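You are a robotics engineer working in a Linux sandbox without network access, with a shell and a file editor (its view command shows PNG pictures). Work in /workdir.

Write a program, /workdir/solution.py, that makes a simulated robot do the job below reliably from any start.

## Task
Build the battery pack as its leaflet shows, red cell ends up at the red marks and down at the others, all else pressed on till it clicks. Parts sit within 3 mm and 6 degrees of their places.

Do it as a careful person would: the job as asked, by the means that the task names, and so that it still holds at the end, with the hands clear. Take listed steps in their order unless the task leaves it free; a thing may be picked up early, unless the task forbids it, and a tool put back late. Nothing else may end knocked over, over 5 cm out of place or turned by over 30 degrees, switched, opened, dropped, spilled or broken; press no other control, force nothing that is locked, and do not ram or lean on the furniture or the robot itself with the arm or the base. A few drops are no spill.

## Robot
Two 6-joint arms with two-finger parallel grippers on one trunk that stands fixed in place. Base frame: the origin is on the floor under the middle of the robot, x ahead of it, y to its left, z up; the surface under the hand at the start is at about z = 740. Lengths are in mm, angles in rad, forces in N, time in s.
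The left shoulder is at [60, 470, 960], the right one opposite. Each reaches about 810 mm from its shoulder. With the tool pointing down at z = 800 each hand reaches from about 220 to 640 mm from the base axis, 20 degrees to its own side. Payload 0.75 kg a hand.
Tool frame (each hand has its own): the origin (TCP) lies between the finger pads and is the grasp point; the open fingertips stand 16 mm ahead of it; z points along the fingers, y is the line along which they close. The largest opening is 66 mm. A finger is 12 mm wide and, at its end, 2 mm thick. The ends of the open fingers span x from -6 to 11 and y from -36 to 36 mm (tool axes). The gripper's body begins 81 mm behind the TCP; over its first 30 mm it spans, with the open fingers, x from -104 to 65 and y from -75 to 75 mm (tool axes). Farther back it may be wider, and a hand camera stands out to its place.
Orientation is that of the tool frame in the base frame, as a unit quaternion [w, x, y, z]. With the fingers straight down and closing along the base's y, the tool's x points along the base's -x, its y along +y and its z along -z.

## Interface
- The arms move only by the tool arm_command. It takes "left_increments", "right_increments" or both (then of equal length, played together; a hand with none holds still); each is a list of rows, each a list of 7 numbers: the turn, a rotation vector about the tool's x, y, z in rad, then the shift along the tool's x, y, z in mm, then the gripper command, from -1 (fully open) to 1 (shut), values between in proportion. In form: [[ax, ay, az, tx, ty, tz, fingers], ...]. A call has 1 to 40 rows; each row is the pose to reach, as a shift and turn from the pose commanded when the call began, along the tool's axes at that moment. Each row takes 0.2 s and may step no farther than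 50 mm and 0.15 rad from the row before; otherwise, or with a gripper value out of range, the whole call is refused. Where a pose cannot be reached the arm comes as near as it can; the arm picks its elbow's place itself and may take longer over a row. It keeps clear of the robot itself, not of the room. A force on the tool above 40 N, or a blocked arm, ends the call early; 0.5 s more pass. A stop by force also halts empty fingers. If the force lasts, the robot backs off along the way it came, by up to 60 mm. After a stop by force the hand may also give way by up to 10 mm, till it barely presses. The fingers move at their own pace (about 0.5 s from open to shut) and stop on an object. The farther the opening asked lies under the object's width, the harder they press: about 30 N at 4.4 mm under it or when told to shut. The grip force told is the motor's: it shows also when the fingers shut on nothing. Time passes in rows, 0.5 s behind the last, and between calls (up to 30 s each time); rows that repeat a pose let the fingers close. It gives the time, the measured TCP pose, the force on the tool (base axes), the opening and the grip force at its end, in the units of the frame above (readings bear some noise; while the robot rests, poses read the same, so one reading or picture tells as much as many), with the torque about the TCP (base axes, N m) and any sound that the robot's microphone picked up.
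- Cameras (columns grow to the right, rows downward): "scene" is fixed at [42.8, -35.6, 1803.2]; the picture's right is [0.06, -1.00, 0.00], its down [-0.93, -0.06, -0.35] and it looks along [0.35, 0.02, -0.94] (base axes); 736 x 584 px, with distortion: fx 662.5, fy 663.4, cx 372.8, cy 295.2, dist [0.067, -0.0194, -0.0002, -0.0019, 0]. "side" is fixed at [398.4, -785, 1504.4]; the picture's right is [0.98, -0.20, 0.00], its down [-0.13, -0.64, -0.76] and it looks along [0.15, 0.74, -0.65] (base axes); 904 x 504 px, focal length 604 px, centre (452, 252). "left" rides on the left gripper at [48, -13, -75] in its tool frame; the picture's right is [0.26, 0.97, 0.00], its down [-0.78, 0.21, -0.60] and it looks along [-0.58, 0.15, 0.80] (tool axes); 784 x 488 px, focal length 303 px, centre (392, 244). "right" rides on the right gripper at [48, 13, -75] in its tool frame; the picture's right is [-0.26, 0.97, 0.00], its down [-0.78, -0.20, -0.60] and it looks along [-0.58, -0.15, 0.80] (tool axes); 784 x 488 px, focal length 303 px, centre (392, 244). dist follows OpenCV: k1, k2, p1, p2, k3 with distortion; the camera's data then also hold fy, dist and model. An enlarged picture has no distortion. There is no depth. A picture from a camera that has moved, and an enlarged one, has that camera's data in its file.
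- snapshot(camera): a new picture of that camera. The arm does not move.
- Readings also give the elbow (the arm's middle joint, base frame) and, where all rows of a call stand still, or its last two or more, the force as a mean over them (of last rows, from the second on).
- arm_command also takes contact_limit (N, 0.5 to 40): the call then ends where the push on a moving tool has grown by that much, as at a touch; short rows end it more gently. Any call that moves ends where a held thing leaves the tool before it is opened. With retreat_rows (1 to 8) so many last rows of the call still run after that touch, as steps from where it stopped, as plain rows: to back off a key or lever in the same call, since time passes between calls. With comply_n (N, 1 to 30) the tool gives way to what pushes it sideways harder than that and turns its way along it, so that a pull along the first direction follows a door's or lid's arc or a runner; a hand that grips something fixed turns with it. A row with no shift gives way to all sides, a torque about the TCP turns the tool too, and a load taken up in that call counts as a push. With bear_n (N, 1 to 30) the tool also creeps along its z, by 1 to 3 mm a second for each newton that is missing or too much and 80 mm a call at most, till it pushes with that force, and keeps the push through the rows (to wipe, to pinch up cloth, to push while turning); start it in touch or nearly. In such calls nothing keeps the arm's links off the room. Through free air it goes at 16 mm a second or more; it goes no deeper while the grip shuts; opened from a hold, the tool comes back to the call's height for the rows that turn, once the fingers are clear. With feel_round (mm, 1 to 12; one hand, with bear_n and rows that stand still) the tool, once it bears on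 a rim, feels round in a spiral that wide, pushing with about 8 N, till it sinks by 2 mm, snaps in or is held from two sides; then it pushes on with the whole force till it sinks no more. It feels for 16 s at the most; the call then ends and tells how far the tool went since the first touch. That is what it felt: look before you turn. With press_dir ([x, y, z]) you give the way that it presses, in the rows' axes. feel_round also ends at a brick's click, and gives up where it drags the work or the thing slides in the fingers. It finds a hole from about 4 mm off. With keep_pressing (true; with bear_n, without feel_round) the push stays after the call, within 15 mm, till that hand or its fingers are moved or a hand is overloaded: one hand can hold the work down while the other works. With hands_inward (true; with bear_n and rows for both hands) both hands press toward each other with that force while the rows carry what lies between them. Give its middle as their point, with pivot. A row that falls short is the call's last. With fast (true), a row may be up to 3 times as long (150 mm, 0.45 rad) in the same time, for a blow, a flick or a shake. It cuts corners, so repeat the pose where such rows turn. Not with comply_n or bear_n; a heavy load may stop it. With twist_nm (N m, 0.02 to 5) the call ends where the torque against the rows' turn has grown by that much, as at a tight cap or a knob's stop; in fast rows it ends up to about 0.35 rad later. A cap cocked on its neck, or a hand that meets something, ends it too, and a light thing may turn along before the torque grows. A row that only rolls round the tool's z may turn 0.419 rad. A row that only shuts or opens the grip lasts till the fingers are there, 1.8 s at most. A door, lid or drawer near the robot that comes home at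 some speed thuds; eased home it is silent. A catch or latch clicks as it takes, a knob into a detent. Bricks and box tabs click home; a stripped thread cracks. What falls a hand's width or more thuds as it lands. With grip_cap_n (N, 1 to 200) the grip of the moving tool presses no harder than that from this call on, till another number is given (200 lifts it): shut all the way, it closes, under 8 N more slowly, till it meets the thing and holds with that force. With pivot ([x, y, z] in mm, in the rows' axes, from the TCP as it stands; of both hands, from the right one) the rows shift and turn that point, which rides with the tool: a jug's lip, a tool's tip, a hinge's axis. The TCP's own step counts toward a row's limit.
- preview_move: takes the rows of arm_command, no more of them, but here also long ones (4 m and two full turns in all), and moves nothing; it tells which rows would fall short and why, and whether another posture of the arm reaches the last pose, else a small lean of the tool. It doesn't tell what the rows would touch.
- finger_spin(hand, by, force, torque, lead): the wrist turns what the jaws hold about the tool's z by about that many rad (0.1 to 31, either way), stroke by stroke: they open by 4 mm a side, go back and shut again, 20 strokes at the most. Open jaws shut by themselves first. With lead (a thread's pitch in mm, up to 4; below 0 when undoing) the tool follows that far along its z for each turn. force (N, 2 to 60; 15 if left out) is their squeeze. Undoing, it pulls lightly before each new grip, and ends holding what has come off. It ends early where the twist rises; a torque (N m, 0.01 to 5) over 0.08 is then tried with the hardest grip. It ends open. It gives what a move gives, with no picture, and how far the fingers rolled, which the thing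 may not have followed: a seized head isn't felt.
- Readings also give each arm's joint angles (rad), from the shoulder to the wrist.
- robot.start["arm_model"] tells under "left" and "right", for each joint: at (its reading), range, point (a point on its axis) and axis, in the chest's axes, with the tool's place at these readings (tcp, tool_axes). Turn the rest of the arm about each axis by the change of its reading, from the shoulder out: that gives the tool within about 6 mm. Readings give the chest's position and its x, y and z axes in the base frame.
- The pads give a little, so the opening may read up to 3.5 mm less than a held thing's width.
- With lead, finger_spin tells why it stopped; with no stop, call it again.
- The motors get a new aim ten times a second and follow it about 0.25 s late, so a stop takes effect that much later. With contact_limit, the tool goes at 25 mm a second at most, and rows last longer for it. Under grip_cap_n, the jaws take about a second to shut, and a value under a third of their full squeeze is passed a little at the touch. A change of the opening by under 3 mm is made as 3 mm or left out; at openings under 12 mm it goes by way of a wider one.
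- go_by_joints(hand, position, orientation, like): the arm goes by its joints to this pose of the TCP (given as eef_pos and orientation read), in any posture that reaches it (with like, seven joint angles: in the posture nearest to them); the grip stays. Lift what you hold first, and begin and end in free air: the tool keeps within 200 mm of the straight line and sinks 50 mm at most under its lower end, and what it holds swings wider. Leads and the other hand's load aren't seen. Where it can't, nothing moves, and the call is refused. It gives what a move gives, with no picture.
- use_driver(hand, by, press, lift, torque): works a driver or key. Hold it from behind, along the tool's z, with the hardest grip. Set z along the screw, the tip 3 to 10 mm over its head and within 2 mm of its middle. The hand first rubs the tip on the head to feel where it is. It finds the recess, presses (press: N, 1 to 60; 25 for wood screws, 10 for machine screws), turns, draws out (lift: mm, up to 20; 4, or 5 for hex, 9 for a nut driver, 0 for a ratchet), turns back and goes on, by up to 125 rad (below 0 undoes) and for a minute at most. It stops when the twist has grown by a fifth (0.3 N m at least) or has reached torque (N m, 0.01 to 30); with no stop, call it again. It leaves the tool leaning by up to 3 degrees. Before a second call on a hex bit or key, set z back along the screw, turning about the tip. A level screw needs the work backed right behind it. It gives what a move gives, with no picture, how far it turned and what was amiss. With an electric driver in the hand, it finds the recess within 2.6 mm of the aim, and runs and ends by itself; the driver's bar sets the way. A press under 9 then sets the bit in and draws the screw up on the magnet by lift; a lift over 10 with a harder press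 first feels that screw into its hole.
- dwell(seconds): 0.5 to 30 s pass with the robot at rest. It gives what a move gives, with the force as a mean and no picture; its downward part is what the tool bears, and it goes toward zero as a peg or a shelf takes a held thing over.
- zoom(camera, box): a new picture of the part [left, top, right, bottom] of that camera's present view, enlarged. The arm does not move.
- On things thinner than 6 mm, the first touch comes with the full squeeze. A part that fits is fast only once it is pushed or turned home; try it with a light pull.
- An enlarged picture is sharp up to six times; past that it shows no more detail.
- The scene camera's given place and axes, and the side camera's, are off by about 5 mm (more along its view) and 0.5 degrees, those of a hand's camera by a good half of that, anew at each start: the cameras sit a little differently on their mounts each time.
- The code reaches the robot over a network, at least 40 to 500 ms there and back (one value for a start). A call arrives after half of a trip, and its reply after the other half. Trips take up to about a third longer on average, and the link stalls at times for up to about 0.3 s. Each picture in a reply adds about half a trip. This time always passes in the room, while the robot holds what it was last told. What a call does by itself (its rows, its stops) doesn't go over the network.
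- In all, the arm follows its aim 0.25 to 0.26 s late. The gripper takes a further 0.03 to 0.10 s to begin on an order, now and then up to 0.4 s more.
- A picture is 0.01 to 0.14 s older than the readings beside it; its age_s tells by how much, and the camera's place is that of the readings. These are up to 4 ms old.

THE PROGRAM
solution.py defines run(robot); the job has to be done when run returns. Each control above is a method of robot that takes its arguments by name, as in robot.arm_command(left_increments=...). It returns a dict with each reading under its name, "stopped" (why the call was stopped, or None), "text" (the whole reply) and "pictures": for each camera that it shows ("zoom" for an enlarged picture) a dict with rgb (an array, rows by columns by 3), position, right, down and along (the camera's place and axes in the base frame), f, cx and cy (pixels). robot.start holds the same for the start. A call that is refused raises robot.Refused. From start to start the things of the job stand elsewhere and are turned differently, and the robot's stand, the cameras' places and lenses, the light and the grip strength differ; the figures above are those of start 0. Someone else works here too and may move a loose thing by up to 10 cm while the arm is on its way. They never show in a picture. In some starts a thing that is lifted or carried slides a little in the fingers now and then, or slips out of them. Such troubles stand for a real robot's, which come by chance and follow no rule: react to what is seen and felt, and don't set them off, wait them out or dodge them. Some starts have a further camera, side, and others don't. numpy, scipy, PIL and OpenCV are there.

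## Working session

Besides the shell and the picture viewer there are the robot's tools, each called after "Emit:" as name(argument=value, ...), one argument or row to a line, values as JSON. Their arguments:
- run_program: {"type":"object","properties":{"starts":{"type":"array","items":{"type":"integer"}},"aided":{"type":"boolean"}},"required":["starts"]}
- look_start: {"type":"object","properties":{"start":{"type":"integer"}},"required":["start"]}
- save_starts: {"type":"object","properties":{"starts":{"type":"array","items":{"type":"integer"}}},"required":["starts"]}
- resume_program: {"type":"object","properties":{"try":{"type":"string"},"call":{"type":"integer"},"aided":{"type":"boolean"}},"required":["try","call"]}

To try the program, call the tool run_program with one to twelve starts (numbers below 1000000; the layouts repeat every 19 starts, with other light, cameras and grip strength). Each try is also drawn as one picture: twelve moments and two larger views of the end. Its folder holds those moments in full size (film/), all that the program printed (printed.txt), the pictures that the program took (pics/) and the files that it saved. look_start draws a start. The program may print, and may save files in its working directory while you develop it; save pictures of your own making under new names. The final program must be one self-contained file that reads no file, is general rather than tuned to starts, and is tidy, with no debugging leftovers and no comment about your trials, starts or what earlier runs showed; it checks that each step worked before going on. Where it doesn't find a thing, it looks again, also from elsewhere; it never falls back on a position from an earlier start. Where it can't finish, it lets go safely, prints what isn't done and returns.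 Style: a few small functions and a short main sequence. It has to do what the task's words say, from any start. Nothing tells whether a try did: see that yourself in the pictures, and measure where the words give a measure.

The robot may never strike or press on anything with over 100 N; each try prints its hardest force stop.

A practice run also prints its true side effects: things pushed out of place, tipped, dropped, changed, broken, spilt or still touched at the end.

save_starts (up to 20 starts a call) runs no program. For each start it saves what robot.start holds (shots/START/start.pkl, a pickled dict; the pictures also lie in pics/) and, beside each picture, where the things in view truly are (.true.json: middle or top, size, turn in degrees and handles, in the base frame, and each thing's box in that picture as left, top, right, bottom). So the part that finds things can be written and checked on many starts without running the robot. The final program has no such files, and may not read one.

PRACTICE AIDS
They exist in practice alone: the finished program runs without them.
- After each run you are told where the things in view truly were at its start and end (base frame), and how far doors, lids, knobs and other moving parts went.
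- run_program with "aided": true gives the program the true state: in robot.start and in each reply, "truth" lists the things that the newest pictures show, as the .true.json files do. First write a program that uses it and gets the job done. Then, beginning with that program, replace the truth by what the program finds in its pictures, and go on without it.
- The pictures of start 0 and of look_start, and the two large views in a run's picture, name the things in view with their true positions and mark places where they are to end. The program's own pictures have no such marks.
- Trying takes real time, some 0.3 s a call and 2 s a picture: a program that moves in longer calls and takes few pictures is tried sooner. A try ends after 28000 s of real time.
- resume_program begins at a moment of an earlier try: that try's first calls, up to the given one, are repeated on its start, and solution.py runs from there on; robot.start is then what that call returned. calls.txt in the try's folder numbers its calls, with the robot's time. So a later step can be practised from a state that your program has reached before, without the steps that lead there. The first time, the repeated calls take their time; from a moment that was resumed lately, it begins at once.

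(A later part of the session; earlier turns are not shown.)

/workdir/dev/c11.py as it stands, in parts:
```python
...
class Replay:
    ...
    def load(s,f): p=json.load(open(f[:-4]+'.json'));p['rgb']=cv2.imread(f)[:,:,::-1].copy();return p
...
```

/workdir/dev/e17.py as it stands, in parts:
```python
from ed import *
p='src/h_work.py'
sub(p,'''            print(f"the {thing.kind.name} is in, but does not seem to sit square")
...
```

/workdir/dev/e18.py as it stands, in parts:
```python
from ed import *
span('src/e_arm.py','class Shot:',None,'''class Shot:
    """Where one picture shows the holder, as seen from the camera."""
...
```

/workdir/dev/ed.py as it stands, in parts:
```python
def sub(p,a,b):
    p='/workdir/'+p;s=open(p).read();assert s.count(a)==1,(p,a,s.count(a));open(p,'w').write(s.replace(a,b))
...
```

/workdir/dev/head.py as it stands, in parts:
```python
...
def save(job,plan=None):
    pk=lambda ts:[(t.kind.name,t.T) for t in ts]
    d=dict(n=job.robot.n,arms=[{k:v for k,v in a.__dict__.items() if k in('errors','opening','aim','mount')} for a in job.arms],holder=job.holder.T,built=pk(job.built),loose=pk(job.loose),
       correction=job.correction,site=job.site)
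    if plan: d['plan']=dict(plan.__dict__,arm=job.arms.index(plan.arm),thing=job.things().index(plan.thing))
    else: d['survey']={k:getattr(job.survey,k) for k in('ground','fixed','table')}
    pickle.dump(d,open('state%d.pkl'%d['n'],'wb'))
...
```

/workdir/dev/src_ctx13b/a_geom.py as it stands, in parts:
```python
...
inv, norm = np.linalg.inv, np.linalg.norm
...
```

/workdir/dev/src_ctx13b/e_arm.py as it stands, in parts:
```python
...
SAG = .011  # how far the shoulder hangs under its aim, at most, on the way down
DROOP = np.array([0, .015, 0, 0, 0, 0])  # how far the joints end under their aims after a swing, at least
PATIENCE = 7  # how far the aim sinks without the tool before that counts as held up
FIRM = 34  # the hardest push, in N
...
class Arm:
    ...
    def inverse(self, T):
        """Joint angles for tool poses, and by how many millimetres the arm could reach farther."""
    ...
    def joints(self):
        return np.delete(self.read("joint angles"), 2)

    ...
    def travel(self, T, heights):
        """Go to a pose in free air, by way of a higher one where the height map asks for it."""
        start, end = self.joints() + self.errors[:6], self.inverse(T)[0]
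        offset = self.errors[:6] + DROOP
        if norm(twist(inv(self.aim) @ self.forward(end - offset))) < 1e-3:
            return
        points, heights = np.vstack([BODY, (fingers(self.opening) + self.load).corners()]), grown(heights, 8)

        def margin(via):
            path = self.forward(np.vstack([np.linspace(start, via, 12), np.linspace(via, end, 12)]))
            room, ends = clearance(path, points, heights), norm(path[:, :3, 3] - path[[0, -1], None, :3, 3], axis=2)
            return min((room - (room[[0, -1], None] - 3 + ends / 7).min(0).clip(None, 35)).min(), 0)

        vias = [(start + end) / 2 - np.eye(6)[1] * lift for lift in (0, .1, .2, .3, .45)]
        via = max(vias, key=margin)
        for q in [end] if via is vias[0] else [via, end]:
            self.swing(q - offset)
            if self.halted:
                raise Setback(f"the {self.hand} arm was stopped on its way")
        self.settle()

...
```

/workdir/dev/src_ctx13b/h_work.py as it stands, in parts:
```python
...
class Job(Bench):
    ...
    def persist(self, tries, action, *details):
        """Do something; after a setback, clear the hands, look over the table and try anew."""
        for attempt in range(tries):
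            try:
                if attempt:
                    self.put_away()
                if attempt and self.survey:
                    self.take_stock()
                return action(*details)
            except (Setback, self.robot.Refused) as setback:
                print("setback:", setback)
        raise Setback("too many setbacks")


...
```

Emit:
resume_program(
  try="038_start176",
  call=760,
)

```text
start 176: the program ran to its end; ended at 978 s after 5 calls; force stops 0; side effects: pack fuse is still touched; picture: runs/041_start176/film.png
truly, at the start (base frame, mm): battery cell middle [538.0, 169.0, 783.0], turned -123.0 degrees; battery cell middle [556.0, 40.0, 783.0], turned -90.0 degrees; battery cell middle [459.0, 79.0, 783.0], turned -122.0 degrees; battery cell middle [496.0, 232.0, 783.0], turned -90.0 degrees; battery cell middle [556.0, 88.0, 783.0], turned -90.0 degrees; battery cell middle [496.0, 136.0, 783.0], turned -90.0 degrees; battery cell middle [556.0, 136.0, 783.0], turned -90.0 degrees; battery cell middle [397.0, 57.0, 783.0], turned 171.0 degrees; battery cell middle [556.0, 232.0, 783.0], turned -90.0 degrees; battery cell middle [496.0, 184.0, 783.0], turned -90.0 degrees; protection board middle [466.0, -270.0, 767.0], turned -90.0 degrees; blade fuse middle [394.0, 3.0, 756.0], turned -45.0 degrees; terminal block middle [322.0, -103.0, 765.0], turned -143.0 degrees; charge gauge middle [634.0, 227.0, 752.0], turned -84.0 degrees; battery lid middle [592.0, -204.0, 781.0], turned -83.0 degrees; release button middle [403.0, -76.0, 758.0], turned -45.0 degrees
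truly, at the end (base frame, mm): battery cell middle [519.0, -105.0, 787.0], turned -156.0 degrees; protection board middle [509.0, -63.0, 827.0], turned -91.0 degrees; blade fuse middle [515.0, -44.0, 858.0], turned 88.0 degrees; terminal block middle [322.0, -103.0, 765.0], turned -143.0 degrees; charge gauge middle [634.0, 227.0, 752.0], turned -84.0 degrees; battery lid middle [592.0, -204.0, 781.0], turned -84.0 degrees; release button middle [403.0, -76.0, 758.0], turned -45.0 degrees; release button middle [648.0, -341.0, 747.0], turned -4.0 degrees; battery case middle [509.0, -63.0, 789.0], turned -91.0 degrees; battery job board middle [461.0, -80.0, 756.0], turned -90.0 degrees; battery leaflet middle [793.0, -290.0, 873.0], turned -93.0 degrees
None | t: 972.5 left_eef_pos: [289.6, 543.5, 1001.4] left_orientation: [0.004, 0.0, 1.0, 0.01] left_ft_force: [-1.2, 0.0, -1.2]
972.5 [499.3, -37.8, 881.7] [-9.6, -11.5, -0.5] 17.9 [0.864, 0.831, 0.0, 0.916, -0.302, 1.112, -2.107] None
973.5 [498.9, -37.5, 881.7] [-8.2, -10.7, -0.6] 17.9 [0.864, 0.833, 0.0, 0.915, -0.298, 1.115, -2.107] None
974.6 [499.0, -37.4, 881.7] [-7.8, -9.9, -0.4] 17.9 [0.864, 0.833, 0.0, 0.913, -0.298, 1.115, -2.107] None
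975.6 [499.0, -37.3, 881.7] [-7.4, -10.0, -1.5] 17.9 [0.864, 0.833, 0.0, 0.913, -0.298, 1.115, -2.107] None
976.7 [499.0, -37.2, 881.6] [-7.9, -8.9, -0.5] 17.9 [0.864, 0.833, 0.0, 0.913, -0.298, 1.115, -2.107] None
```

Emit:
resume_program(
  try="038_start176",
  call=763,
)

```text
start 176: the program ran to its end; ended at 981 s after 5 calls; force stops 0; side effects: pack fuse is still touched; picture: runs/042_start176/film.png
truly, at the start (base frame, mm): battery cell middle [538.0, 169.0, 783.0], turned -123.0 degrees; battery cell middle [556.0, 40.0, 783.0], turned -90.0 degrees; battery cell middle [459.0, 79.0, 783.0], turned -122.0 degrees; battery cell middle [496.0, 232.0, 783.0], turned -90.0 degrees; battery cell middle [556.0, 88.0, 783.0], turned -90.0 degrees; battery cell middle [496.0, 136.0, 783.0], turned -90.0 degrees; battery cell middle [556.0, 136.0, 783.0], turned -90.0 degrees; battery cell middle [397.0, 57.0, 783.0], turned 171.0 degrees; battery cell middle [556.0, 232.0, 783.0], turned -90.0 degrees; battery cell middle [496.0, 184.0, 783.0], turned -90.0 degrees; protection board middle [466.0, -270.0, 767.0], turned -90.0 degrees; blade fuse middle [394.0, 3.0, 756.0], turned -45.0 degrees; terminal block middle [322.0, -103.0, 765.0], turned -143.0 degrees; charge gauge middle [634.0, 227.0, 752.0], turned -84.0 degrees; battery lid middle [592.0, -204.0, 781.0], turned -83.0 degrees; release button middle [403.0, -76.0, 758.0], turned -45.0 degrees
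truly, at the end (base frame, mm): battery cell middle [519.0, -105.0, 787.0], turned -156.0 degrees; protection board middle [509.0, -63.0, 827.0], turned -91.0 degrees; blade fuse middle [509.0, -43.0, 844.0], turned 89.0 degrees; terminal block middle [322.0, -103.0, 765.0], turned -143.0 degrees; charge gauge middle [634.0, 227.0, 752.0], turned -84.0 degrees; battery lid middle [592.0, -204.0, 781.0], turned -84.0 degrees; release button middle [403.0, -76.0, 758.0], turned -45.0 degrees; release button middle [648.0, -341.0, 747.0], turned -4.0 degrees; battery case middle [509.0, -63.0, 789.0], turned -91.0 degrees; battery job board middle [461.0, -80.0, 756.0], turned -90.0 degrees; battery leaflet middle [793.0, -290.0, 873.0], turned -93.0 degrees
None | t: 975.9 left_eef_pos: [289.6, 543.5, 1001.5] left_orientation: [0.004, 0.0, 1.0, 0.01] left_ft_force: [-0.9, 0.0, -0.9]
975.9 [484.0, -36.5, 861.0] [7.9, 11.8, -3.2] 17.9 [0.955, 0.757, 0.0, 1.213, -0.681, 0.867, -1.756] None
977.0 [484.3, -36.7, 861.3] [8.5, 11.6, -3.0] 17.9 [0.955, 0.757, 0.0, 1.215, -0.684, 0.866, -1.752] None
978.1 [484.2, -36.7, 861.5] [7.3, 11.1, -2.4] 17.9 [0.955, 0.756, 0.0, 1.215, -0.684, 0.866, -1.752] None
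979.1 [484.3, -36.6, 861.5] [7.4, 9.9, -2.9] 17.9 [0.955, 0.756, 0.0, 1.215, -0.684, 0.866, -1.752] None
980.2 [484.3, -36.7, 861.7] [6.6, 10.1, -2.7] 17.9 [0.955, 0.756, 0.0, 1.215, -0.684, 0.866, -1.752] None
```

```bash
cd /workdir; cp dev/solution_038.py solution.py
```

```text
(no output)
```

```bash
cd /workdir/dev; cat > s20.py <<'E'
import pickle,glob,numpy as np
np.set_printoptions(suppress=True,precision=1,linewidth=200)
R=[]
for d in sorted(glob.glob('/workdir/runs/03[5-7]_*')):
    try: L=pickle.load(open(d+'/log.pkl','rb'))
    except Exception: continue
    L=[l for l in L if 'left_width' in l[3]]
    for i,(n,name,k,r,m) in enumerate(L[1:-3],1):
        if name!='go_by_joints' or r.get('stopped') or L[i+1][1]!='dwell': continue
        h=k['hand'];j=i+1
        while j+1<len(L) and L[j+1][1]=='dwell': j+=1
        p0=np.array(L[i-1][3][h+'_eef_pos']);t=np.array(k['position'])
        q0=np.array(L[i-1][3][h+'_joint angles']);q1=np.array(k['like'])
        R.append((np.linalg.norm(t-p0),t[2]-p0[2],r[h+'_eef_pos'][2]-t[2],L[j][3][h+'_eef_pos'][2]-t[2],r[h+'_gripper_force'],t[2],np.linalg.norm(t[:2]-[510,-30]),r[h+'_width'],q1[1]-q0[1],abs(q1-q0).max()))
R=np.array(R);print(len(R))
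held=(R[:,4]>3)&(R[:,6]<90)
P=lambda x:np.percentile(x,[0,1,10,50,90,100])
for a,b in((0,30),(30,80),(80,160),(160,900)):
    s=held&(R[:,0]>=a)&(R[:,0]<b)
    if s.any(): print('held, over pack, dist',a,b,s.sum(),'at end',P(R[s,2]),'settled',P(R[s,3]))
for a,b in((0,30),(30,80),(80,160),(160,900)):
    s=~held&(R[:,0]>=a)&(R[:,0]<b)
    if s.any(): print('other dist',a,b,s.sum(),'at end',P(R[s,2]),'settled',P(R[s,3]))
E
python s20.py; grep -h "!! stopped" ../runs/03[3-7]*/dev.txt | grep -v "left the tool" | cut -c1-170 | head -20; grep -c "" /dev/null; grep -l -E "perched|is not in its place" ../runs/03[3-7]*/dev.txt
```

```text
4205
held, over pack, dist 0 30 22 at end [-28.5 -28.4 -26.  -11.2 -10.   -9.6] settled [-28.2 -28.2 -26.6 -11.2 -10.   -9.5]
held, over pack, dist 30 80 156 at end [-37.  -36.  -31.2 -14.4  -7.6  -4.1] settled [-36.3 -35.4 -31.1 -14.5  -8.5  -4.9]
held, over pack, dist 80 160 382 at end [-33.4 -32.2 -25.3 -11.8  -6.3  -4.3] settled [-33.1 -30.8 -24.7 -11.6  -6.8  -4.8]
held, over pack, dist 160 900 113 at end [-28.7 -27.8 -14.5 -12.6  -9.8  -4.6] settled [-30.2 -27.5 -14.  -12.4  -9.6  -5.7]
other dist 0 30 70 at end [-29.6 -27.8 -20.   -5.4  -3.1  -0.7] settled [-29.5 -27.9 -19.6  -5.2  -3.2  -1.2]
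other dist 30 80 287 at end [-30.6 -29.6 -21.6  -9.1  -3.4  -1.9] settled [-29.7 -28.9 -21.6  -8.9  -3.8  -2.3]
other dist 80 160 646 at end [-31.5 -26.3 -20.5 -11.6  -5.5  -2.2] settled [-30.8 -25.9 -20.3 -11.4  -5.8  -2.3]
other dist 160 900 2529 at end [-31.  -23.3 -18.9  -9.1  -3.3  -1.4] settled [-30.2 -23.1 -18.7  -8.9  -3.5  -1.9]
783 929s !! stopped arm_command None reach
678 836s !! stopped arm_command None reach
928 1131s !! stopped arm_command None reach
871 1059s !! stopped arm_command None reach
1237 1835s !! stopped go_by_joints stopped (right hand): the arm was blocked; the commanded pose is now the measured one 
0
../runs/033_start71/dev.txt
../runs/034_start101/dev.txt
```

```bash
cd /workdir/dev; cat > s21.py <<'E'
import pickle,glob,numpy as np
np.set_printoptions(suppress=True,precision=1,linewidth=200)
R=[]
for d in sorted(glob.glob('/workdir/runs/03[5-7]_*')):
    try: L=pickle.load(open(d+'/log.pkl','rb'))
    except Exception: continue
    L=[l for l in L if 'left_width' in l[3]]
    for i,(n,name,k,r,m) in enumerate(L[1:-3],1):
        if name!='go_by_joints' or r.get('stopped') or L[i+1][1]!='dwell': continue
        h=k['hand'];j=i+1
        while j+1<len(L) and L[j+1][1]=='dwell': j+=1
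        p0=np.array(L[i-1][3][h+'_eef_pos']);t=np.array(k['position'])
        q0=np.delete(L[i-1][3][h+'_joint angles'],2);q1=np.delete(k['like'],2);qe=np.delete(L[j][3][h+'_joint angles'],2)
        R.append(np.r_[L[j][3][h+'_eef_pos'][2]-t[2],r[h+'_gripper_force'],np.linalg.norm(t[:2]-[510,-30]),q1-q0,qe-q1,int(d.split('start')[1]),h=='left',np.linalg.norm(t[:2]-[60,470 if h=='left' else -470]),r[h+'_width']])
R=np.array(R);np.save('sw.npy',R)
P=lambda x:np.percentile(x,[0,5,50,95,100])
for jn in (1,2,4):
  print('joint',jn)
  for a,b in((-9,-.3),(-.3,-.1),(-.1,-.05),(-.05,-.02),(-.02,0),(0,.02),(.02,.05),(.05,.1),(.1,.3),(.3,9)):
    s=(R[:,3+jn]>=a)&(R[:,3+jn]<b)&(R[:,2]<200)
    if s.any(): print('  dq',a,b,s.sum(),'lag mrad',P(1000*R[s,9+jn]),'dz',P(R[s,0]))
E
python s21.py
```

```text
joint 1
  dq -9 -0.3 212 lag mrad [25.6 27.9 33.4 38.2 43.1] dz [-25.9 -21.6 -17.8 -13.2 -12.3]
  dq -0.3 -0.1 282 lag mrad [ 7.1 29.  34.8 40.2 44. ] dz [-30.2 -23.5 -19.  -13.5  -6.1]
  dq -0.1 -0.05 82 lag mrad [ 6.4  9.2 37.1 43.2 45.9] dz [-30.8 -29.  -21.9  -7.4  -5.7]
  dq -0.05 -0.02 59 lag mrad [ 6.1 14.7 32.2 40.9 43.5] dz [-29.5 -28.1 -20.3  -9.3  -8. ]
  dq -0.02 0 32 lag mrad [ 6.1  7.7 12.6 43.2 48.6] dz [-28.2 -27.4  -9.7  -4.6  -4.2]
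  dq 0 0.02 59 lag mrad [ 4.   6.1 10.2 45.6 47.7] dz [-32.6 -31.5  -9.6  -3.5  -3.3]
  dq 0.02 0.05 81 lag mrad [ 5.2  6.   9.9 46.1 50.1] dz [-32.  -30.4  -9.1  -3.9  -3.2]
  dq 0.05 0.1 149 lag mrad [ 3.6  4.7  9.6 45.  50.5] dz [-35.1 -29.8  -9.5  -3.1  -2.3]
  dq 0.1 0.3 647 lag mrad [ 2.9  5.7  9.3 24.6 51.8] dz [-36.3 -17.3 -10.1  -4.4  -1.9]
  dq 0.3 9 1136 lag mrad [-0.7  4.4  8.2 13.4 46.9] dz [-30.2 -12.2  -9.9  -7.3  -4.5]
joint 2
  dq -9 -0.3 1249 lag mrad [-13.3   4.8  12.   19.7  35.6] dz [-30.5 -12.3 -10.   -7.9  -5.9]
  dq -0.3 -0.1 361 lag mrad [-10.   -2.1  11.8  19.2  25.6] dz [-36.3 -28.5 -11.2  -7.4  -6.2]
  dq -0.1 -0.05 164 lag mrad [-10.5  -4.5  10.   17.   23.3] dz [-35.8 -31.  -11.3  -6.8  -4.9]
  dq -0.05 -0.02 59 lag mrad [-6.  -3.2  7.5 15.  22.4] dz [-32.2 -30.6 -11.8  -6.1  -5.3]
  dq -0.02 0 137 lag mrad [-8.8 -0.4  5.5 12.  14.7] dz [-28.6 -27.3  -6.9  -3.7  -1.9]
  dq 0 0.02 52 lag mrad [-5.9 -2.9  1.5 11.5 16.7] dz [-29.3 -26.2  -7.1  -3.1  -2.3]
  dq 0.02 0.05 51 lag mrad [-5.4 -2.8  0.3  8.7 13.7] dz [-28.5 -27.8  -6.2  -2.7  -2.3]
  dq 0.05 0.1 56 lag mrad [-4.4 -2.9  1.4  9.2 15.4] dz [-29.5 -27.2  -7.9  -4.1  -3. ]
  dq 0.1 0.3 174 lag mrad [-8.  -4.8  0.5  9.  17.5] dz [-28.1 -24.9 -16.8  -3.3  -2.5]
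  dq 0.3 9 436 lag mrad [-9.  -5.1 -0.7  3.5 13.4] dz [-25.9 -22.8 -18.7 -12.9  -4.9]
joint 4
  dq -9 -0.3 808 lag mrad [-7.5 -1.3  4.2 10.  18. ] dz [-30.2 -21.3 -11.1  -6.5  -1.9]
  dq -0.3 -0.1 539 lag mrad [-6.9 -2.7  3.2  9.8 16.1] dz [-36.3 -28.  -11.1  -7.4  -4.9]
  dq -0.1 -0.05 141 lag mrad [-9.2 -3.4  2.8 10.4 17.4] dz [-34.  -30.4 -11.5  -8.1  -5. ]
  dq -0.05 -0.02 120 lag mrad [-7.  -3.7  2.2  8.5 14.3] dz [-33.1 -30.8 -10.7  -6.6  -3.1]
  dq -0.02 0 152 lag mrad [-11.2  -3.3   1.4   6.9  11.2] dz [-34.2 -27.7  -7.9  -3.4  -2.3]
  dq 0 0.02 89 lag mrad [-5.5 -3.4  0.3  9.1 13.6] dz [-34.1 -25.3  -9.9  -5.1  -3.7]
  dq 0.02 0.05 120 lag mrad [-10.2  -5.3  -0.5   6.2  10.9] dz [-34.  -20.9 -10.2  -3.3  -2.3]
  dq 0.05 0.1 141 lag mrad [-8.5 -6.9 -1.1  5.2  7.4] dz [-30.5 -23.1 -10.6  -6.5  -5.9]
  dq 0.1 0.3 265 lag mrad [-16.4  -8.6  -1.9   4.6  10.6] dz [-29.7 -24.6 -10.4  -6.2  -3.5]
  dq 0.3 9 364 lag mrad [-14.4  -8.1  -2.    4.7   8.3] dz [-27.7 -20.8  -9.9  -7.8  -4.2]
```

```bash
cd /workdir/dev; cat > e19.py <<'E'
from ed import *
sub('src/e_arm.py','''DROOP = np.array([0, .015, 0, 0, 0, 0])  # how far the joints end under their aims after a swing, at least
''','''DROOP = .015, .037  # how far the shoulder ends under its aim after a swing: when it comes down, and when it sticks low
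''')
sub('src/e_arm.py','''        """Go to a pose in free air, by way of a higher one where the height map asks for it."""
        start, end = self.joints() + self.errors[:6], self.inverse(T)[0]
        offset = self.errors[:6] + DROOP
''','''        """Go to a pose in free air, by way of a higher one where the height map asks for it; with a part, rather end too high."""
        start, end = self.joints() + self.errors[:6], self.inverse(T)[0]
        offset = self.errors[:6] + np.eye(6)[1] * DROOP[bool(self.load.solids)]
''')
sub('src/h_work.py','''        """Do something; after a setback, clear the hands, look over the table and try anew."""''','''        """Do something; after a setback, or a search that finds nothing, clear the hands, look over the table and try anew."""''')
sub('src/h_work.py','except (Setback, self.robot.Refused) as setback:','except (Setback, self.robot.Refused, ValueError) as setback:')
E
python e19.py; cd ..; grep -n DROOP src/*.py dev/head.py; cat mk.sh; bash mk.sh x0; python -m py_compile solution.py; python -c "print([(s,s%19) for s in (172,173,182,183,185,187,188,189,195,196,200,193)])"
```

```text
src/e_arm.py:9:DROOP = .015, .037  # how far the shoulder ends under its aim after a swing: when it comes down, and when it sticks low
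src/e_arm.py:169:        offset = self.errors[:6] + np.eye(6)[1] * DROOP[bool(self.load.solids)]
cd /workdir; cat src/*.py dev/head.py dev/$1.py > solution.py; python -m py_compile solution.py
[(172, 1), (173, 2), (182, 11), (183, 12), (185, 14), (187, 16), (188, 17), (189, 18), (195, 5), (196, 6), (200, 10), (193, 3)]
```

Emit:
run_program(
  starts=[172,173,182,183,185,187,188,189,193,195,196,200],
)

```text
start 172: the program ran to its end; ended at 1903 s after 1383 calls; force stops 0; side effects: none; picture: runs/043_start172/film.png
truly, at the start (base frame, mm): battery cell middle [556.0, 234.0, 783.0], turned -90.0 degrees; battery cell middle [556.0, 90.0, 783.0], turned -90.0 degrees; battery cell middle [469.0, 125.0, 783.0], turned -57.0 degrees; battery cell middle [496.0, 282.0, 783.0], turned -90.0 degrees; battery cell middle [587.0, 132.0, 783.0], turned -63.0 degrees; battery cell middle [452.0, 174.0, 783.0], turned 129.0 degrees; battery cell middle [556.0, 186.0, 783.0], turned -90.0 degrees; battery cell middle [459.0, 17.0, 783.0], turned 123.0 degrees; battery cell middle [556.0, 282.0, 783.0], turned -90.0 degrees; battery cell middle [433.0, 239.0, 783.0], turned -55.0 degrees; protection board middle [466.0, -220.0, 767.0], turned -90.0 degrees; blade fuse middle [280.0, 21.0, 745.0], turned 42.0 degrees; terminal block middle [381.0, -144.0, 765.0], turned 108.0 degrees; charge gauge middle [391.0, -2.0, 759.0], turned 105.0 degrees; battery lid middle [561.0, -220.0, 781.0], turned -90.0 degrees; release button middle [572.0, 31.0, 758.0], turned 132.0 degrees
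truly, at the end (base frame, mm): battery cell middle [504.0, -28.0, 787.0], turned -35.0 degrees; battery cell middle [525.0, -49.0, 787.0], turned -77.0 degrees; battery cell middle [503.0, -69.0, 787.0], turned -10.0 degrees; battery cell middle [505.0, -7.0, 787.0], turned 106.0 degrees; battery cell middle [524.0, -70.0, 787.0], turned -48.0 degrees; battery cell middle [527.0, 14.0, 787.0], turned -154.0 degrees; battery cell middle [526.0, -7.0, 787.0], turned -19.0 degrees; battery cell middle [506.0, 15.0, 787.0], turned 58.0 degrees; battery cell middle [504.0, -49.0, 787.0], turned -16.0 degrees; battery cell middle [525.0, -28.0, 787.0], turned 54.0 degrees; protection board middle [515.0, -28.0, 827.0], turned -91.0 degrees; blade fuse middle [516.0, 6.0, 836.0], turned 88.0 degrees; terminal block middle [515.0, -28.0, 839.0], turned -91.0 degrees; charge gauge middle [514.0, -62.0, 839.0], turned -91.0 degrees; battery lid middle [515.0, -28.0, 825.0], turned -91.0 degrees; release button middle [516.0, 26.0, 853.0], turned 89.0 degrees

start 173: the program ran to its end; ended at 1614 s after 1357 calls; force stops 0; side effects: none; picture: runs/043_start173/film.png
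truly, at the start (base frame, mm): battery cell middle [556.0, 234.0, 783.0], turned -90.0 degrees; battery cell middle [556.0, 90.0, 783.0], turned -90.0 degrees; battery cell middle [449.0, 136.0, 783.0], turned 162.0 degrees; battery cell middle [496.0, 282.0, 783.0], turned -90.0 degrees; battery cell middle [591.0, 123.0, 783.0], turned -40.0 degrees; battery cell middle [519.0, 192.0, 783.0], turned 119.0 degrees; battery cell middle [556.0, 186.0, 783.0], turned -90.0 degrees; battery cell middle [458.0, 80.0, 783.0], turned -149.0 degrees; battery cell middle [556.0, 282.0, 783.0], turned -90.0 degrees; battery cell middle [437.0, 262.0, 783.0], turned 72.0 degrees; protection board middle [466.0, -220.0, 767.0], turned -90.0 degrees; blade fuse middle [590.0, 248.0, 756.0], turned -81.0 degrees; terminal block middle [353.0, 50.0, 765.0], turned -133.0 degrees; charge gauge middle [350.0, 251.0, 759.0], turned -79.0 degrees; battery lid middle [351.0, -334.0, 781.0], turned -18.0 degrees; release button middle [586.0, -18.0, 758.0], turned -122.0 degrees
truly, at the end (base frame, mm): battery cell middle [505.0, 11.0, 787.0], turned 12.0 degrees; battery cell middle [527.0, -51.0, 787.0], turned -39.0 degrees; battery cell middle [526.0, -31.0, 787.0], turned 102.0 degrees; battery cell middle [526.0, -10.0, 787.0], turned -19.0 degrees; battery cell middle [527.0, -73.0, 787.0], turned -7.0 degrees; battery cell middle [506.0, -73.0, 787.0], turned 45.0 degrees; battery cell middle [505.0, -51.0, 787.0], turned -30.0 degrees; battery cell middle [506.0, -31.0, 787.0], turned 174.0 degrees; battery cell middle [505.0, -10.0, 787.0], turned 3.0 degrees; battery cell middle [526.0, 12.0, 787.0], turned 97.0 degrees; protection board middle [516.0, -30.0, 827.0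], turned -90.0 degrees; blade fuse middle [516.0, 4.0, 835.0], turned 90.0 degrees; terminal block middle [516.0, -30.0, 839.0], turned -90.0 degrees; charge gauge middle [516.0, -64.0, 839.0], turned -91.0 degrees; battery lid middle [516.0, -30.0, 825.0], turned -90.0 degrees; release button middle [516.0, -84.0, 853.0], turned -90.0 degrees

start 182: the program ran to its end; ended at 1756 s after 1347 calls; force stops 0; side effects: none; picture: runs/043_start182/film.png
truly, at the start (base frame, mm): battery cell middle [531.0, 247.0, 783.0], turned -58.0 degrees; battery cell middle [556.0, 90.0, 783.0], turned -90.0 degrees; battery cell middle [440.0, 115.0, 783.0], turned -18.0 degrees; battery cell middle [496.0, 282.0, 783.0], turned -90.0 degrees; battery cell middle [530.0, 128.0, 783.0], turned -10.0 degrees; battery cell middle [398.0, 198.0, 783.0], turned 75.0 degrees; battery cell middle [556.0, 186.0, 783.0], turned -90.0 degrees; battery cell middle [414.0, 48.0, 783.0], turned 41.0 degrees; battery cell middle [556.0, 282.0, 783.0], turned -90.0 degrees; battery cell middle [459.0, 265.0, 783.0], turned 135.0 degrees; protection board middle [466.0, -220.0, 767.0], turned -90.0 degrees; blade fuse middle [572.0, -20.0, 756.0], turned -136.0 degrees; terminal block middle [357.0, 278.0, 765.0], turned -103.0 degrees; charge gauge middle [609.0, -12.0, 759.0], turned -34.0 degrees; battery lid middle [561.0, -220.0, 781.0], turned -90.0 degrees; release button middle [351.0, -264.0, 758.0], turned 173.0 degrees
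truly, at the end (base frame, mm): battery cell middle [500.0, -65.0, 787.0], turned -178.0 degrees; battery cell middle [522.0, -45.0, 787.0], turned -146.0 degrees; battery cell middle [502.0, -23.0, 787.0], turned 57.0 degrees; battery cell middle [503.0, -2.0, 787.0], turned 11.0 degrees; battery cell middle [522.0, -66.0, 787.0], turned -79.0 degrees; battery cell middle [525.0, 18.0, 787.0], turned 116.0 degrees; battery cell middle [502.0, -44.0, 787.0], turned -159.0 degrees; battery cell middle [504.0, 19.0, 787.0], turned -12.0 degrees; battery cell middle [524.0, -3.0, 787.0], turned -52.0 degrees; battery cell middle [523.0, -24.0, 787.0], turned -14.0 degrees; protection board middle [513.0, -24.0, 827.0], turned -93.0 degrees; blade fuse middle [514.0, 10.0, 836.0], turned 88.0 degrees; terminal block middle [513.0, -23.0, 839.0], turned 88.0 degrees; charge gauge middle [511.0, -58.0, 839.0], turned -94.0 degrees; battery lid middle [513.0, -24.0, 825.0], turned -94.0 degrees; release button middle [510.0, -77.0, 853.0], turned -94.0 degrees

start 183: the program ran to its end; ended at 1477 s after 1245 calls; force stops 0; side effects: none; picture: runs/043_start183/film.png
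truly, at the start (base frame, mm): battery cell middle [612.0, 217.0, 783.0], turned -18.0 degrees; battery cell middle [556.0, 90.0, 783.0], turned -90.0 degrees; battery cell middle [463.0, 149.0, 783.0], turned 34.0 degrees; battery cell middle [496.0, 282.0, 783.0], turned -90.0 degrees; battery cell middle [595.0, 116.0, 783.0], turned 28.0 degrees; battery cell middle [465.0, 199.0, 783.0], turned -16.0 degrees; battery cell middle [556.0, 186.0, 783.0], turned -90.0 degrees; battery cell middle [428.0, 89.0, 783.0], turned -177.0 degrees; battery cell middle [556.0, 282.0, 783.0], turned -90.0 degrees; battery cell middle [496.0, 234.0, 783.0], turned -90.0 degrees; protection board middle [466.0, -220.0, 767.0], turned -90.0 degrees; blade fuse middle [322.0, -62.0, 756.0], turned -90.0 degrees; terminal block middle [313.0, 26.0, 765.0], turned 151.0 degrees; charge gauge middle [615.0, 286.0, 759.0], turned 18.0 degrees; battery lid middle [540.0, -305.0, 781.0], turned 86.0 degrees; release button middle [444.0, -59.0, 758.0], turned -160.0 degrees
truly, at the end (base frame, mm): battery cell middle [524.0, -25.0, 787.0], turned -94.0 degrees; battery cell middle [523.0, -46.0, 787.0], turned -72.0 degrees; battery cell middle [502.0, -67.0, 787.0], turned -36.0 degrees; battery cell middle [503.0, -4.0, 787.0], turned 34.0 degrees; battery cell middle [503.0, -25.0, 787.0], turned -25.0 degrees; battery cell middle [524.0, -67.0, 787.0], turned -110.0 degrees; battery cell middle [503.0, -46.0, 787.0], turned -39.0 degrees; battery cell middle [503.0, 17.0, 787.0], turned 177.0 degrees; battery cell middle [524.0, -4.0, 787.0], turned -47.0 degrees; battery cell middle [524.0, 17.0, 787.0], turned 153.0 degrees; protection board middle [513.0, -25.0, 827.0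], turned -90.0 degrees; blade fuse middle [514.0, 9.0, 836.0], turned 91.0 degrees; terminal block middle [513.0, -25.0, 839.0], turned 90.0 degrees; charge gauge middle [513.0, -59.0, 839.0], turned -92.0 degrees; battery lid middle [513.0, -25.0, 825.0], turned -92.0 degrees; release button middle [515.0, 29.0, 853.0], turned 88.0 degrees

start 185: the program ran to its end; ended at 1306 s after 1079 calls; force stops 0; side effects: none; picture: runs/043_start185/film.png
truly, at the start (base frame, mm): battery cell middle [602.0, 216.0, 783.0], turned -122.0 degrees; battery cell middle [556.0, 90.0, 783.0], turned -90.0 degrees; battery cell middle [435.0, 134.0, 783.0], turned -75.0 degrees; battery cell middle [496.0, 282.0, 783.0], turned -90.0 degrees; battery cell middle [579.0, 151.0, 783.0], turned -33.0 degrees; battery cell middle [496.0, 186.0, 783.0], turned -90.0 degrees; battery cell middle [556.0, 186.0, 783.0], turned -90.0 degrees; battery cell middle [462.0, 72.0, 783.0], turned 159.0 degrees; battery cell middle [556.0, 282.0, 783.0], turned -90.0 degrees; battery cell middle [471.0, 226.0, 783.0], turned 25.0 degrees; protection board middle [466.0, -220.0, 767.0], turned -90.0 degrees; blade fuse middle [610.0, 18.0, 756.0], turned 59.0 degrees; terminal block middle [597.0, 263.0, 765.0], turned -9.0 degrees; charge gauge middle [464.0, 280.0, 759.0], turned 22.0 degrees; battery lid middle [325.0, -161.0, 781.0], turned 74.0 degrees; release button middle [399.0, -156.0, 758.0], turned -17.0 degrees
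truly, at the end (base frame, mm): battery cell middle [1091.0, -43.0, 748.0], turned -180.0 degrees; battery cell middle [522.0, -67.0, 787.0], turned 154.0 degrees; battery cell middle [501.0, -25.0, 787.0], turned -145.0 degrees; battery cell middle [501.0, -45.0, 787.0], turned -47.0 degrees; battery cell middle [501.0, -66.0, 787.0], turned -21.0 degrees; battery cell middle [522.0, 17.0, 787.0], turned 149.0 degrees; battery cell middle [501.0, -4.0, 787.0], turned -34.0 degrees; battery cell middle [501.0, 17.0, 787.0], turned 146.0 degrees; battery cell middle [522.0, -4.0, 787.0], turned -88.0 degrees; battery cell middle [522.0, -24.0, 787.0], turned -49.0 degrees; protection board middle [466.0, -220.0, 767.0], turned -90.0 degrees; blade fuse middle [375.0, 51.0, 756.0], turned 90.0 degrees; terminal block middle [597.0, 263.0, 765.0], turned -9.0 degrees; charge gauge middle [464.0, 280.0, 759.0], turned 14.0 degrees; battery lid middle [325.0, -161.0, 781.0], turned 74.0 degrees; release button middle [399.0, -156.0, 758.0], turned -18.0 degrees
setback: the left arm was stopped on its way
setback: the cell is not in the fingers
setback: no cell is in sight
setback: no cell is in sight
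setback: no cell is in sight
setback: no cell is in sight
setback: no cell is in sight
setback: no cell is in sight
setback: no cell is in sight
setback: no cell is in sight
not done: cell, board, fuse, terminal block, gauge, lid, button, button

start 187: the program ran to its end; ended at 1568 s after 1274 calls; force stops 0; side effects: none; picture: runs/043_start187/film.png
truly, at the start (base frame, mm): battery cell middle [585.0, 236.0, 783.0], turned 125.0 degrees; battery cell middle [556.0, 90.0, 783.0], turned -90.0 degrees; battery cell middle [455.0, 121.0, 783.0], turned -69.0 degrees; battery cell middle [496.0, 282.0, 783.0], turned -90.0 degrees; battery cell middle [556.0, 138.0, 783.0], turned -90.0 degrees; battery cell middle [496.0, 186.0, 783.0], turned -90.0 degrees; battery cell middle [556.0, 186.0, 783.0], turned -90.0 degrees; battery cell middle [384.0, 52.0, 783.0], turned 10.0 degrees; battery cell middle [556.0, 282.0, 783.0], turned -90.0 degrees; battery cell middle [429.0, 217.0, 783.0], turned 167.0 degrees; protection board middle [466.0, -220.0, 767.0], turned -90.0 degrees; blade fuse middle [404.0, -103.0, 756.0], turned 28.0 degrees; terminal block middle [450.0, -98.0, 765.0], turned 89.0 degrees; charge gauge middle [317.0, 43.0, 759.0], turned 83.0 degrees; battery lid middle [594.0, -255.0, 781.0], turned 81.0 degrees; release button middle [303.0, 120.0, 758.0], turned 164.0 degrees
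truly, at the end (base frame, mm): battery cell middle [507.0, -69.0, 787.0], turned 125.0 degrees; battery cell middle [527.0, -47.0, 787.0], turned -72.0 degrees; battery cell middle [526.0, -26.0, 787.0], turned -144.0 degrees; battery cell middle [506.0, -48.0, 787.0], turned 7.0 degrees; battery cell middle [525.0, 16.0, 787.0], turned -165.0 degrees; battery cell middle [505.0, -27.0, 787.0], turned -9.0 degrees; battery cell middle [526.0, -5.0, 787.0], turned -28.0 degrees; battery cell middle [504.0, 15.0, 787.0], turned -67.0 degrees; battery cell middle [505.0, -6.0, 787.0], turned -22.0 degrees; battery cell middle [528.0, -68.0, 787.0], turned 13.0 degrees; protection board middle [516.0, -27.0, 827.0], turned -88.0 degrees; blade fuse middle [515.0, 7.0, 835.0], turned 93.0 degrees; terminal block middle [516.0, -27.0, 839.0], turned 92.0 degrees; charge gauge middle [517.0, -61.0, 839.0], turned -89.0 degrees; battery lid middle [516.0, -27.0, 825.0], turned -89.0 degrees; release button middle [515.0, 27.0, 853.0], turned 91.0 degrees
setback: the terminal block is out of reach

start 188: the program ran to its end; ended at 2315 s after 1630 calls; force stops 0; side effects: none; picture: runs/043_start188/film.png
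truly, at the start (base frame, mm): battery cell middle [556.0, 234.0, 783.0], turned -90.0 degrees; battery cell middle [556.0, 90.0, 783.0], turned -90.0 degrees; battery cell middle [461.0, 168.0, 783.0], turned 98.0 degrees; battery cell middle [496.0, 282.0, 783.0], turned -90.0 degrees; battery cell middle [556.0, 138.0, 783.0], turned -90.0 degrees; battery cell middle [496.0, 186.0, 783.0], turned -90.0 degrees; battery cell middle [556.0, 186.0, 783.0], turned -90.0 degrees; battery cell middle [504.0, 58.0, 783.0], turned 171.0 degrees; battery cell middle [556.0, 282.0, 783.0], turned -90.0 degrees; battery cell middle [385.0, 234.0, 783.0], turned 131.0 degrees; protection board middle [466.0, -220.0, 767.0], turned -90.0 degrees; blade fuse middle [368.0, 183.0, 756.0], turned 23.0 degrees; terminal block middle [451.0, 88.0, 765.0], turned 129.0 degrees; charge gauge middle [574.0, 30.0, 759.0], turned 122.0 degrees; battery lid middle [572.0, -299.0, 781.0], turned -87.0 degrees; release button middle [422.0, -220.0, 758.0], turned 11.0 degrees
truly, at the end (base frame, mm): battery cell middle [536.0, 37.0, 787.0], turned -74.0 degrees; battery cell middle [529.0, -26.0, 787.0], turned -57.0 degrees; battery cell middle [510.0, -2.0, 787.0], turned 27.0 degrees; battery cell middle [513.0, 19.0, 787.0], turned 22.0 degrees; battery cell middle [505.0, -44.0, 787.0], turned -64.0 degrees; battery cell middle [531.0, -5.0, 787.0], turned -40.0 degrees; battery cell middle [508.0, -23.0, 787.0], turned -61.0 degrees; battery cell middle [526.0, -47.0, 787.0], turned -150.0 degrees; battery cell middle [534.0, 16.0, 787.0], turned -43.0 degrees; battery cell middle [515.0, 39.0, 787.0], turned 28.0 degrees; protection board middle [521.0, -3.0, 827.0],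 turned -97.0 degrees; blade fuse middle [525.0, 30.0, 835.0], turned 81.0 degrees; terminal block middle [521.0, -3.0, 840.0], turned 82.0 degrees; charge gauge middle [517.0, -37.0, 838.0], turned -98.0 degrees; battery lid middle [521.0, -3.0, 825.0], turned -97.0 degrees; release button middle [514.0, -57.0, 853.0], turned -97.0 degrees
setback: the board is not in the fingers
setback: the fuse is not in its place
setback: the fuse has slid too far in the fingers

start 189: the program ran to its end; ended at 1571 s after 1168 calls; force stops 0; side effects: none; picture: runs/043_start189/film.png
truly, at the start (base frame, mm): battery cell middle [598.0, 234.0, 783.0], turned 97.0 degrees; battery cell middle [556.0, 90.0, 783.0], turned -90.0 degrees; battery cell middle [496.0, 138.0, 783.0], turned -90.0 degrees; battery cell middle [496.0, 282.0, 783.0], turned -90.0 degrees; battery cell middle [595.0, 123.0, 783.0], turned 138.0 degrees; battery cell middle [496.0, 186.0, 783.0], turned -90.0 degrees; battery cell middle [556.0, 186.0, 783.0], turned -90.0 degrees; battery cell middle [424.0, 38.0, 783.0], turned 118.0 degrees; battery cell middle [556.0, 282.0, 783.0], turned -90.0 degrees; battery cell middle [432.0, 207.0, 783.0], turned -134.0 degrees; protection board middle [466.0, -220.0, 767.0], turned -90.0 degrees; blade fuse middle [366.0, -136.0, 756.0], turned -6.0 degrees; terminal block middle [329.0, 130.0, 765.0], turned 59.0 degrees; charge gauge middle [603.0, 170.0, 759.0], turned -87.0 degrees; battery lid middle [354.0, -54.0, 781.0], turned 150.0 degrees; release button middle [328.0, -146.0, 758.0], turned -108.0 degrees
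truly, at the end (base frame, mm): battery cell middle [504.0, -73.0, 787.0], turned 15.0 degrees; battery cell middle [524.0, -52.0, 787.0], turned -43.0 degrees; battery cell middle [502.0, -31.0, 787.0], turned -26.0 degrees; battery cell middle [501.0, -11.0, 787.0], turned 18.0 degrees; battery cell middle [525.0, -72.0, 787.0], turned 89.0 degrees; battery cell middle [522.0, 11.0, 787.0], turned 155.0 degrees; battery cell middle [503.0, -53.0, 787.0], turned -31.0 degrees; battery cell middle [501.0, 11.0, 787.0], turned 67.0 degrees; battery cell middle [522.0, -9.0, 787.0], turned -152.0 degrees; battery cell middle [523.0, -31.0, 787.0], turned 86.0 degrees; protection board middle [512.0, -31.0, 827.0], turned -88.0 degrees; blade fuse middle [511.0, 3.0, 835.0], turned 95.0 degrees; terminal block middle [512.0, -31.0, 839.0], turned -87.0 degrees; charge gauge middle [514.0, -65.0, 839.0], turned -89.0 degrees; battery lid middle [512.0, -31.0, 825.0], turned -87.0 degrees; release button middle [515.0, -85.0, 853.0], turned -87.0 degrees

start 193: the program ran to its end; ended at 2342 s after 1363 calls; force stops 0; side effects: none; picture: runs/043_start193/film.png
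truly, at the start (base frame, mm): battery cell middle [613.0, 259.0, 783.0], turned 37.0 degrees; battery cell middle [556.0, 90.0, 783.0], turned -90.0 degrees; battery cell middle [496.0, 138.0, 783.0], turned -90.0 degrees; battery cell middle [496.0, 282.0, 783.0], turned -90.0 degrees; battery cell middle [583.0, 124.0, 783.0], turned -161.0 degrees; battery cell middle [454.0, 217.0, 783.0], turned 82.0 degrees; battery cell middle [556.0, 186.0, 783.0], turned -90.0 degrees; battery cell middle [503.0, 60.0, 783.0], turned 11.0 degrees; battery cell middle [556.0, 282.0, 783.0], turned -90.0 degrees; battery cell middle [459.0, 265.0, 783.0], turned -135.0 degrees; protection board middle [466.0, -220.0, 767.0], turned -90.0 degrees; blade fuse middle [455.0, 72.0, 756.0], turned 89.0 degrees; terminal block middle [436.0, -32.0, 765.0], turned 139.0 degrees; charge gauge middle [627.0, 146.0, 756.0], turned 0.0 degrees; battery lid middle [534.0, -252.0, 781.0], turned 84.0 degrees; release button middle [419.0, 44.0, 758.0], turned 126.0 degrees
truly, at the end (base frame, mm): battery cell middle [520.0, -24.0, 787.0], turned 64.0 degrees; battery cell middle [520.0, -45.0, 787.0], turned -73.0 degrees; battery cell middle [520.0, 18.0, 787.0], turned -88.0 degrees; battery cell middle [499.0, -3.0, 787.0], turned -32.0 degrees; battery cell middle [520.0, -66.0, 787.0], turned 137.0 degrees; battery cell middle [499.0, -66.0, 787.0], turned 116.0 degrees; battery cell middle [499.0, -45.0, 787.0], turned -22.0 degrees; battery cell middle [499.0, -24.0, 787.0], turned 41.0 degrees; battery cell middle [521.0, -3.0, 787.0], turned -69.0 degrees; battery cell middle [499.0, 18.0, 787.0], turned -59.0 degrees; protection board middle [510.0, -24.0, 827.0],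 turned -90.0 degrees; blade fuse middle [510.0, 10.0, 835.0], turned 89.0 degrees; terminal block middle [509.0, -24.0, 839.0], turned -90.0 degrees; charge gauge middle [509.0, -58.0, 839.0], turned -90.0 degrees; battery lid middle [510.0, -24.0, 825.0], turned -90.0 degrees; release button middle [510.0, -78.0, 853.0], turned -90.0 degrees
setback: the button has slid too far in the fingers

start 195: the program ran to its end; ended at 1792 s after 1417 calls; force stops 0; side effects: none; picture: runs/043_start195/film.png
truly, at the start (base frame, mm): battery cell middle [538.0, 169.0, 783.0], turned -123.0 degrees; battery cell middle [556.0, 40.0, 783.0], turned -90.0 degrees; battery cell middle [459.0, 79.0, 783.0], turned -122.0 degrees; battery cell middle [496.0, 232.0, 783.0], turned -90.0 degrees; battery cell middle [556.0, 88.0, 783.0], turned -90.0 degrees; battery cell middle [496.0, 136.0, 783.0], turned -90.0 degrees; battery cell middle [556.0, 136.0, 783.0], turned -90.0 degrees; battery cell middle [397.0, 57.0, 783.0], turned 171.0 degrees; battery cell middle [556.0, 232.0, 783.0], turned -90.0 degrees; battery cell middle [496.0, 184.0, 783.0], turned -90.0 degrees; protection board middle [466.0, -270.0, 767.0], turned -90.0 degrees; blade fuse middle [394.0, 3.0, 756.0], turned -45.0 degrees; terminal block middle [322.0, -103.0, 765.0], turned -143.0 degrees; charge gauge middle [634.0, 227.0, 752.0], turned -84.0 degrees; battery lid middle [592.0, -204.0, 781.0], turned -83.0 degrees; release button middle [403.0, -76.0, 758.0], turned -45.0 degrees
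truly, at the end (base frame, mm): battery cell middle [507.0, -112.0, 787.0], turned -93.0 degrees; battery cell middle [507.0, -91.0, 787.0], turned -32.0 degrees; battery cell middle [530.0, -29.0, 787.0], turned -109.0 degrees; battery cell middle [509.0, -49.0, 787.0], turned 12.0 degrees; battery cell middle [528.0, -113.0, 787.0], turned -126.0 degrees; battery cell middle [529.0, -71.0, 787.0], turned -148.0 degrees; battery cell middle [528.0, -92.0, 787.0], turned -71.0 degrees; battery cell middle [509.0, -29.0, 787.0], turned 146.0 degrees; battery cell middle [530.0, -50.0, 787.0], turned -36.0 degrees; battery cell middle [508.0, -70.0, 787.0], turned -71.0 degrees; protection board middle [519.0, -71.0, 827.0], turned -92.0 degrees; blade fuse middle [519.0, -37.0, 836.0], turned 88.0 degrees; terminal block middle [519.0, -70.0, 839.0], turned 87.0 degrees; charge gauge middle [517.0, -105.0, 839.0], turned -93.0 degrees; battery lid middle [519.0, -71.0, 825.0], turned -93.0 degrees; release button middle [521.0, -17.0, 853.0], turned 87.0 degrees
setback: the cell is not in the fingers
setback: the fuse is not between the fingers

start 196: the program ran to its end; ended at 1876 s after 1526 calls; force stops 0; side effects: none; picture: runs/043_start196/film.png
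truly, at the start (base frame, mm): battery cell middle [655.0, 218.0, 749.0], turned 85.0 degrees; battery cell middle [556.0, 90.0, 783.0], turned -90.0 degrees; battery cell middle [496.0, 138.0, 783.0], turned -90.0 degrees; battery cell middle [496.0, 282.0, 783.0], turned -90.0 degrees; battery cell middle [670.0, 140.0, 749.0], turned 88.0 degrees; battery cell middle [462.0, 193.0, 783.0], turned -29.0 degrees; battery cell middle [556.0, 186.0, 783.0], turned -90.0 degrees; battery cell middle [463.0, 92.0, 783.0], turned -168.0 degrees; battery cell middle [556.0, 282.0, 783.0], turned -90.0 degrees; battery cell middle [496.0, 234.0, 783.0], turned -90.0 degrees; protection board middle [466.0, -220.0, 767.0], turned -90.0 degrees; blade fuse middle [614.0, 39.0, 756.0], turned -99.0 degrees; terminal block middle [320.0, 191.0, 765.0], turned 117.0 degrees; charge gauge middle [413.0, -3.0, 759.0], turned -62.0 degrees; battery lid middle [572.0, -300.0, 781.0], turned 104.0 degrees; release button middle [354.0, -241.0, 758.0], turned -12.0 degrees
truly, at the end (base frame, mm): battery cell middle [500.0, -63.0, 787.0], turned -62.0 degrees; battery cell middle [501.0, -42.0, 787.0], turned -141.0 degrees; battery cell middle [502.0, -22.0, 787.0], turned -49.0 degrees; battery cell middle [522.0, -44.0, 787.0], turned 4.0 degrees; battery cell middle [520.0, -65.0, 787.0], turned 8.0 degrees; battery cell middle [523.0, -23.0, 787.0], turned -4.0 degrees; battery cell middle [503.0, 0.0, 787.0], turned -131.0 degrees; battery cell middle [526.0, 19.0, 787.0], turned 114.0 degrees; battery cell middle [524.0, -2.0, 787.0], turned -95.0 degrees; battery cell middle [505.0, 20.0, 787.0], turned -23.0 degrees; protection board middle [513.0, -22.0, 827.0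], turned -94.0 degrees; blade fuse middle [515.0, 12.0, 835.0], turned 85.0 degrees; terminal block middle [513.0, -22.0, 839.0], turned -93.0 degrees; charge gauge middle [510.0, -56.0, 839.0], turned -95.0 degrees; battery lid middle [513.0, -22.0, 825.0], turned -93.0 degrees; release button middle [516.0, 32.0, 853.0], turned -93.0 degrees
setback: the button has slid too far in the fingers

start 200: the program ran to its end; ended at 1545 s after 1315 calls; force stops 0; side effects: none; picture: runs/043_start200/film.png
truly, at the start (base frame, mm): battery cell middle [530.0, 231.0, 783.0], turned 2.0 degrees; battery cell middle [556.0, 90.0, 783.0], turned -90.0 degrees; battery cell middle [496.0, 138.0, 783.0], turned -90.0 degrees; battery cell middle [496.0, 282.0, 783.0], turned -90.0 degrees; battery cell middle [556.0, 138.0, 783.0], turned -90.0 degrees; battery cell middle [461.0, 176.0, 783.0], turned 93.0 degrees; battery cell middle [556.0, 186.0, 783.0], turned -90.0 degrees; battery cell middle [410.0, 29.0, 783.0], turned -68.0 degrees; battery cell middle [556.0, 282.0, 783.0], turned -90.0 degrees; battery cell middle [496.0, 234.0, 783.0], turned -90.0 degrees; protection board middle [466.0, -220.0, 767.0], turned -90.0 degrees; blade fuse middle [412.0, 359.0, 745.0], turned -6.0 degrees; terminal block middle [329.0, 58.0, 765.0], turned -1.0 degrees; charge gauge middle [580.0, -28.0, 759.0], turned -118.0 degrees; battery lid middle [398.0, -56.0, 781.0], turned 166.0 degrees; release button middle [611.0, -91.0, 758.0], turned -81.0 degrees
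truly, at the end (base frame, mm): battery cell middle [525.0, -30.0, 787.0], turned 53.0 degrees; battery cell middle [525.0, -9.0, 787.0], turned -41.0 degrees; battery cell middle [504.0, -30.0, 787.0], turned -48.0 degrees; battery cell middle [504.0, -51.0, 787.0], turned 169.0 degrees; battery cell middle [504.0, -72.0, 787.0], turned -55.0 degrees; battery cell middle [525.0, 12.0, 787.0], turned 105.0 degrees; battery cell middle [504.0, -9.0, 787.0], turned -23.0 degrees; battery cell middle [504.0, 12.0, 787.0], turned -33.0 degrees; battery cell middle [525.0, -51.0, 787.0], turned -143.0 degrees; battery cell middle [525.0, -72.0, 787.0], turned -176.0 degrees; protection board middle [515.0, -30.0, 827.0], turned -90.0 degrees; blade fuse middle [515.0, 4.0, 835.0], turned 89.0 degrees; terminal block middle [515.0, -30.0, 839.0], turned 90.0 degrees; charge gauge middle [514.0, -64.0, 839.0], turned -90.0 degrees; battery lid middle [515.0, -30.0, 825.0], turned -91.0 degrees; release button middle [514.0, -84.0, 853.0], turned -91.0 degrees
```

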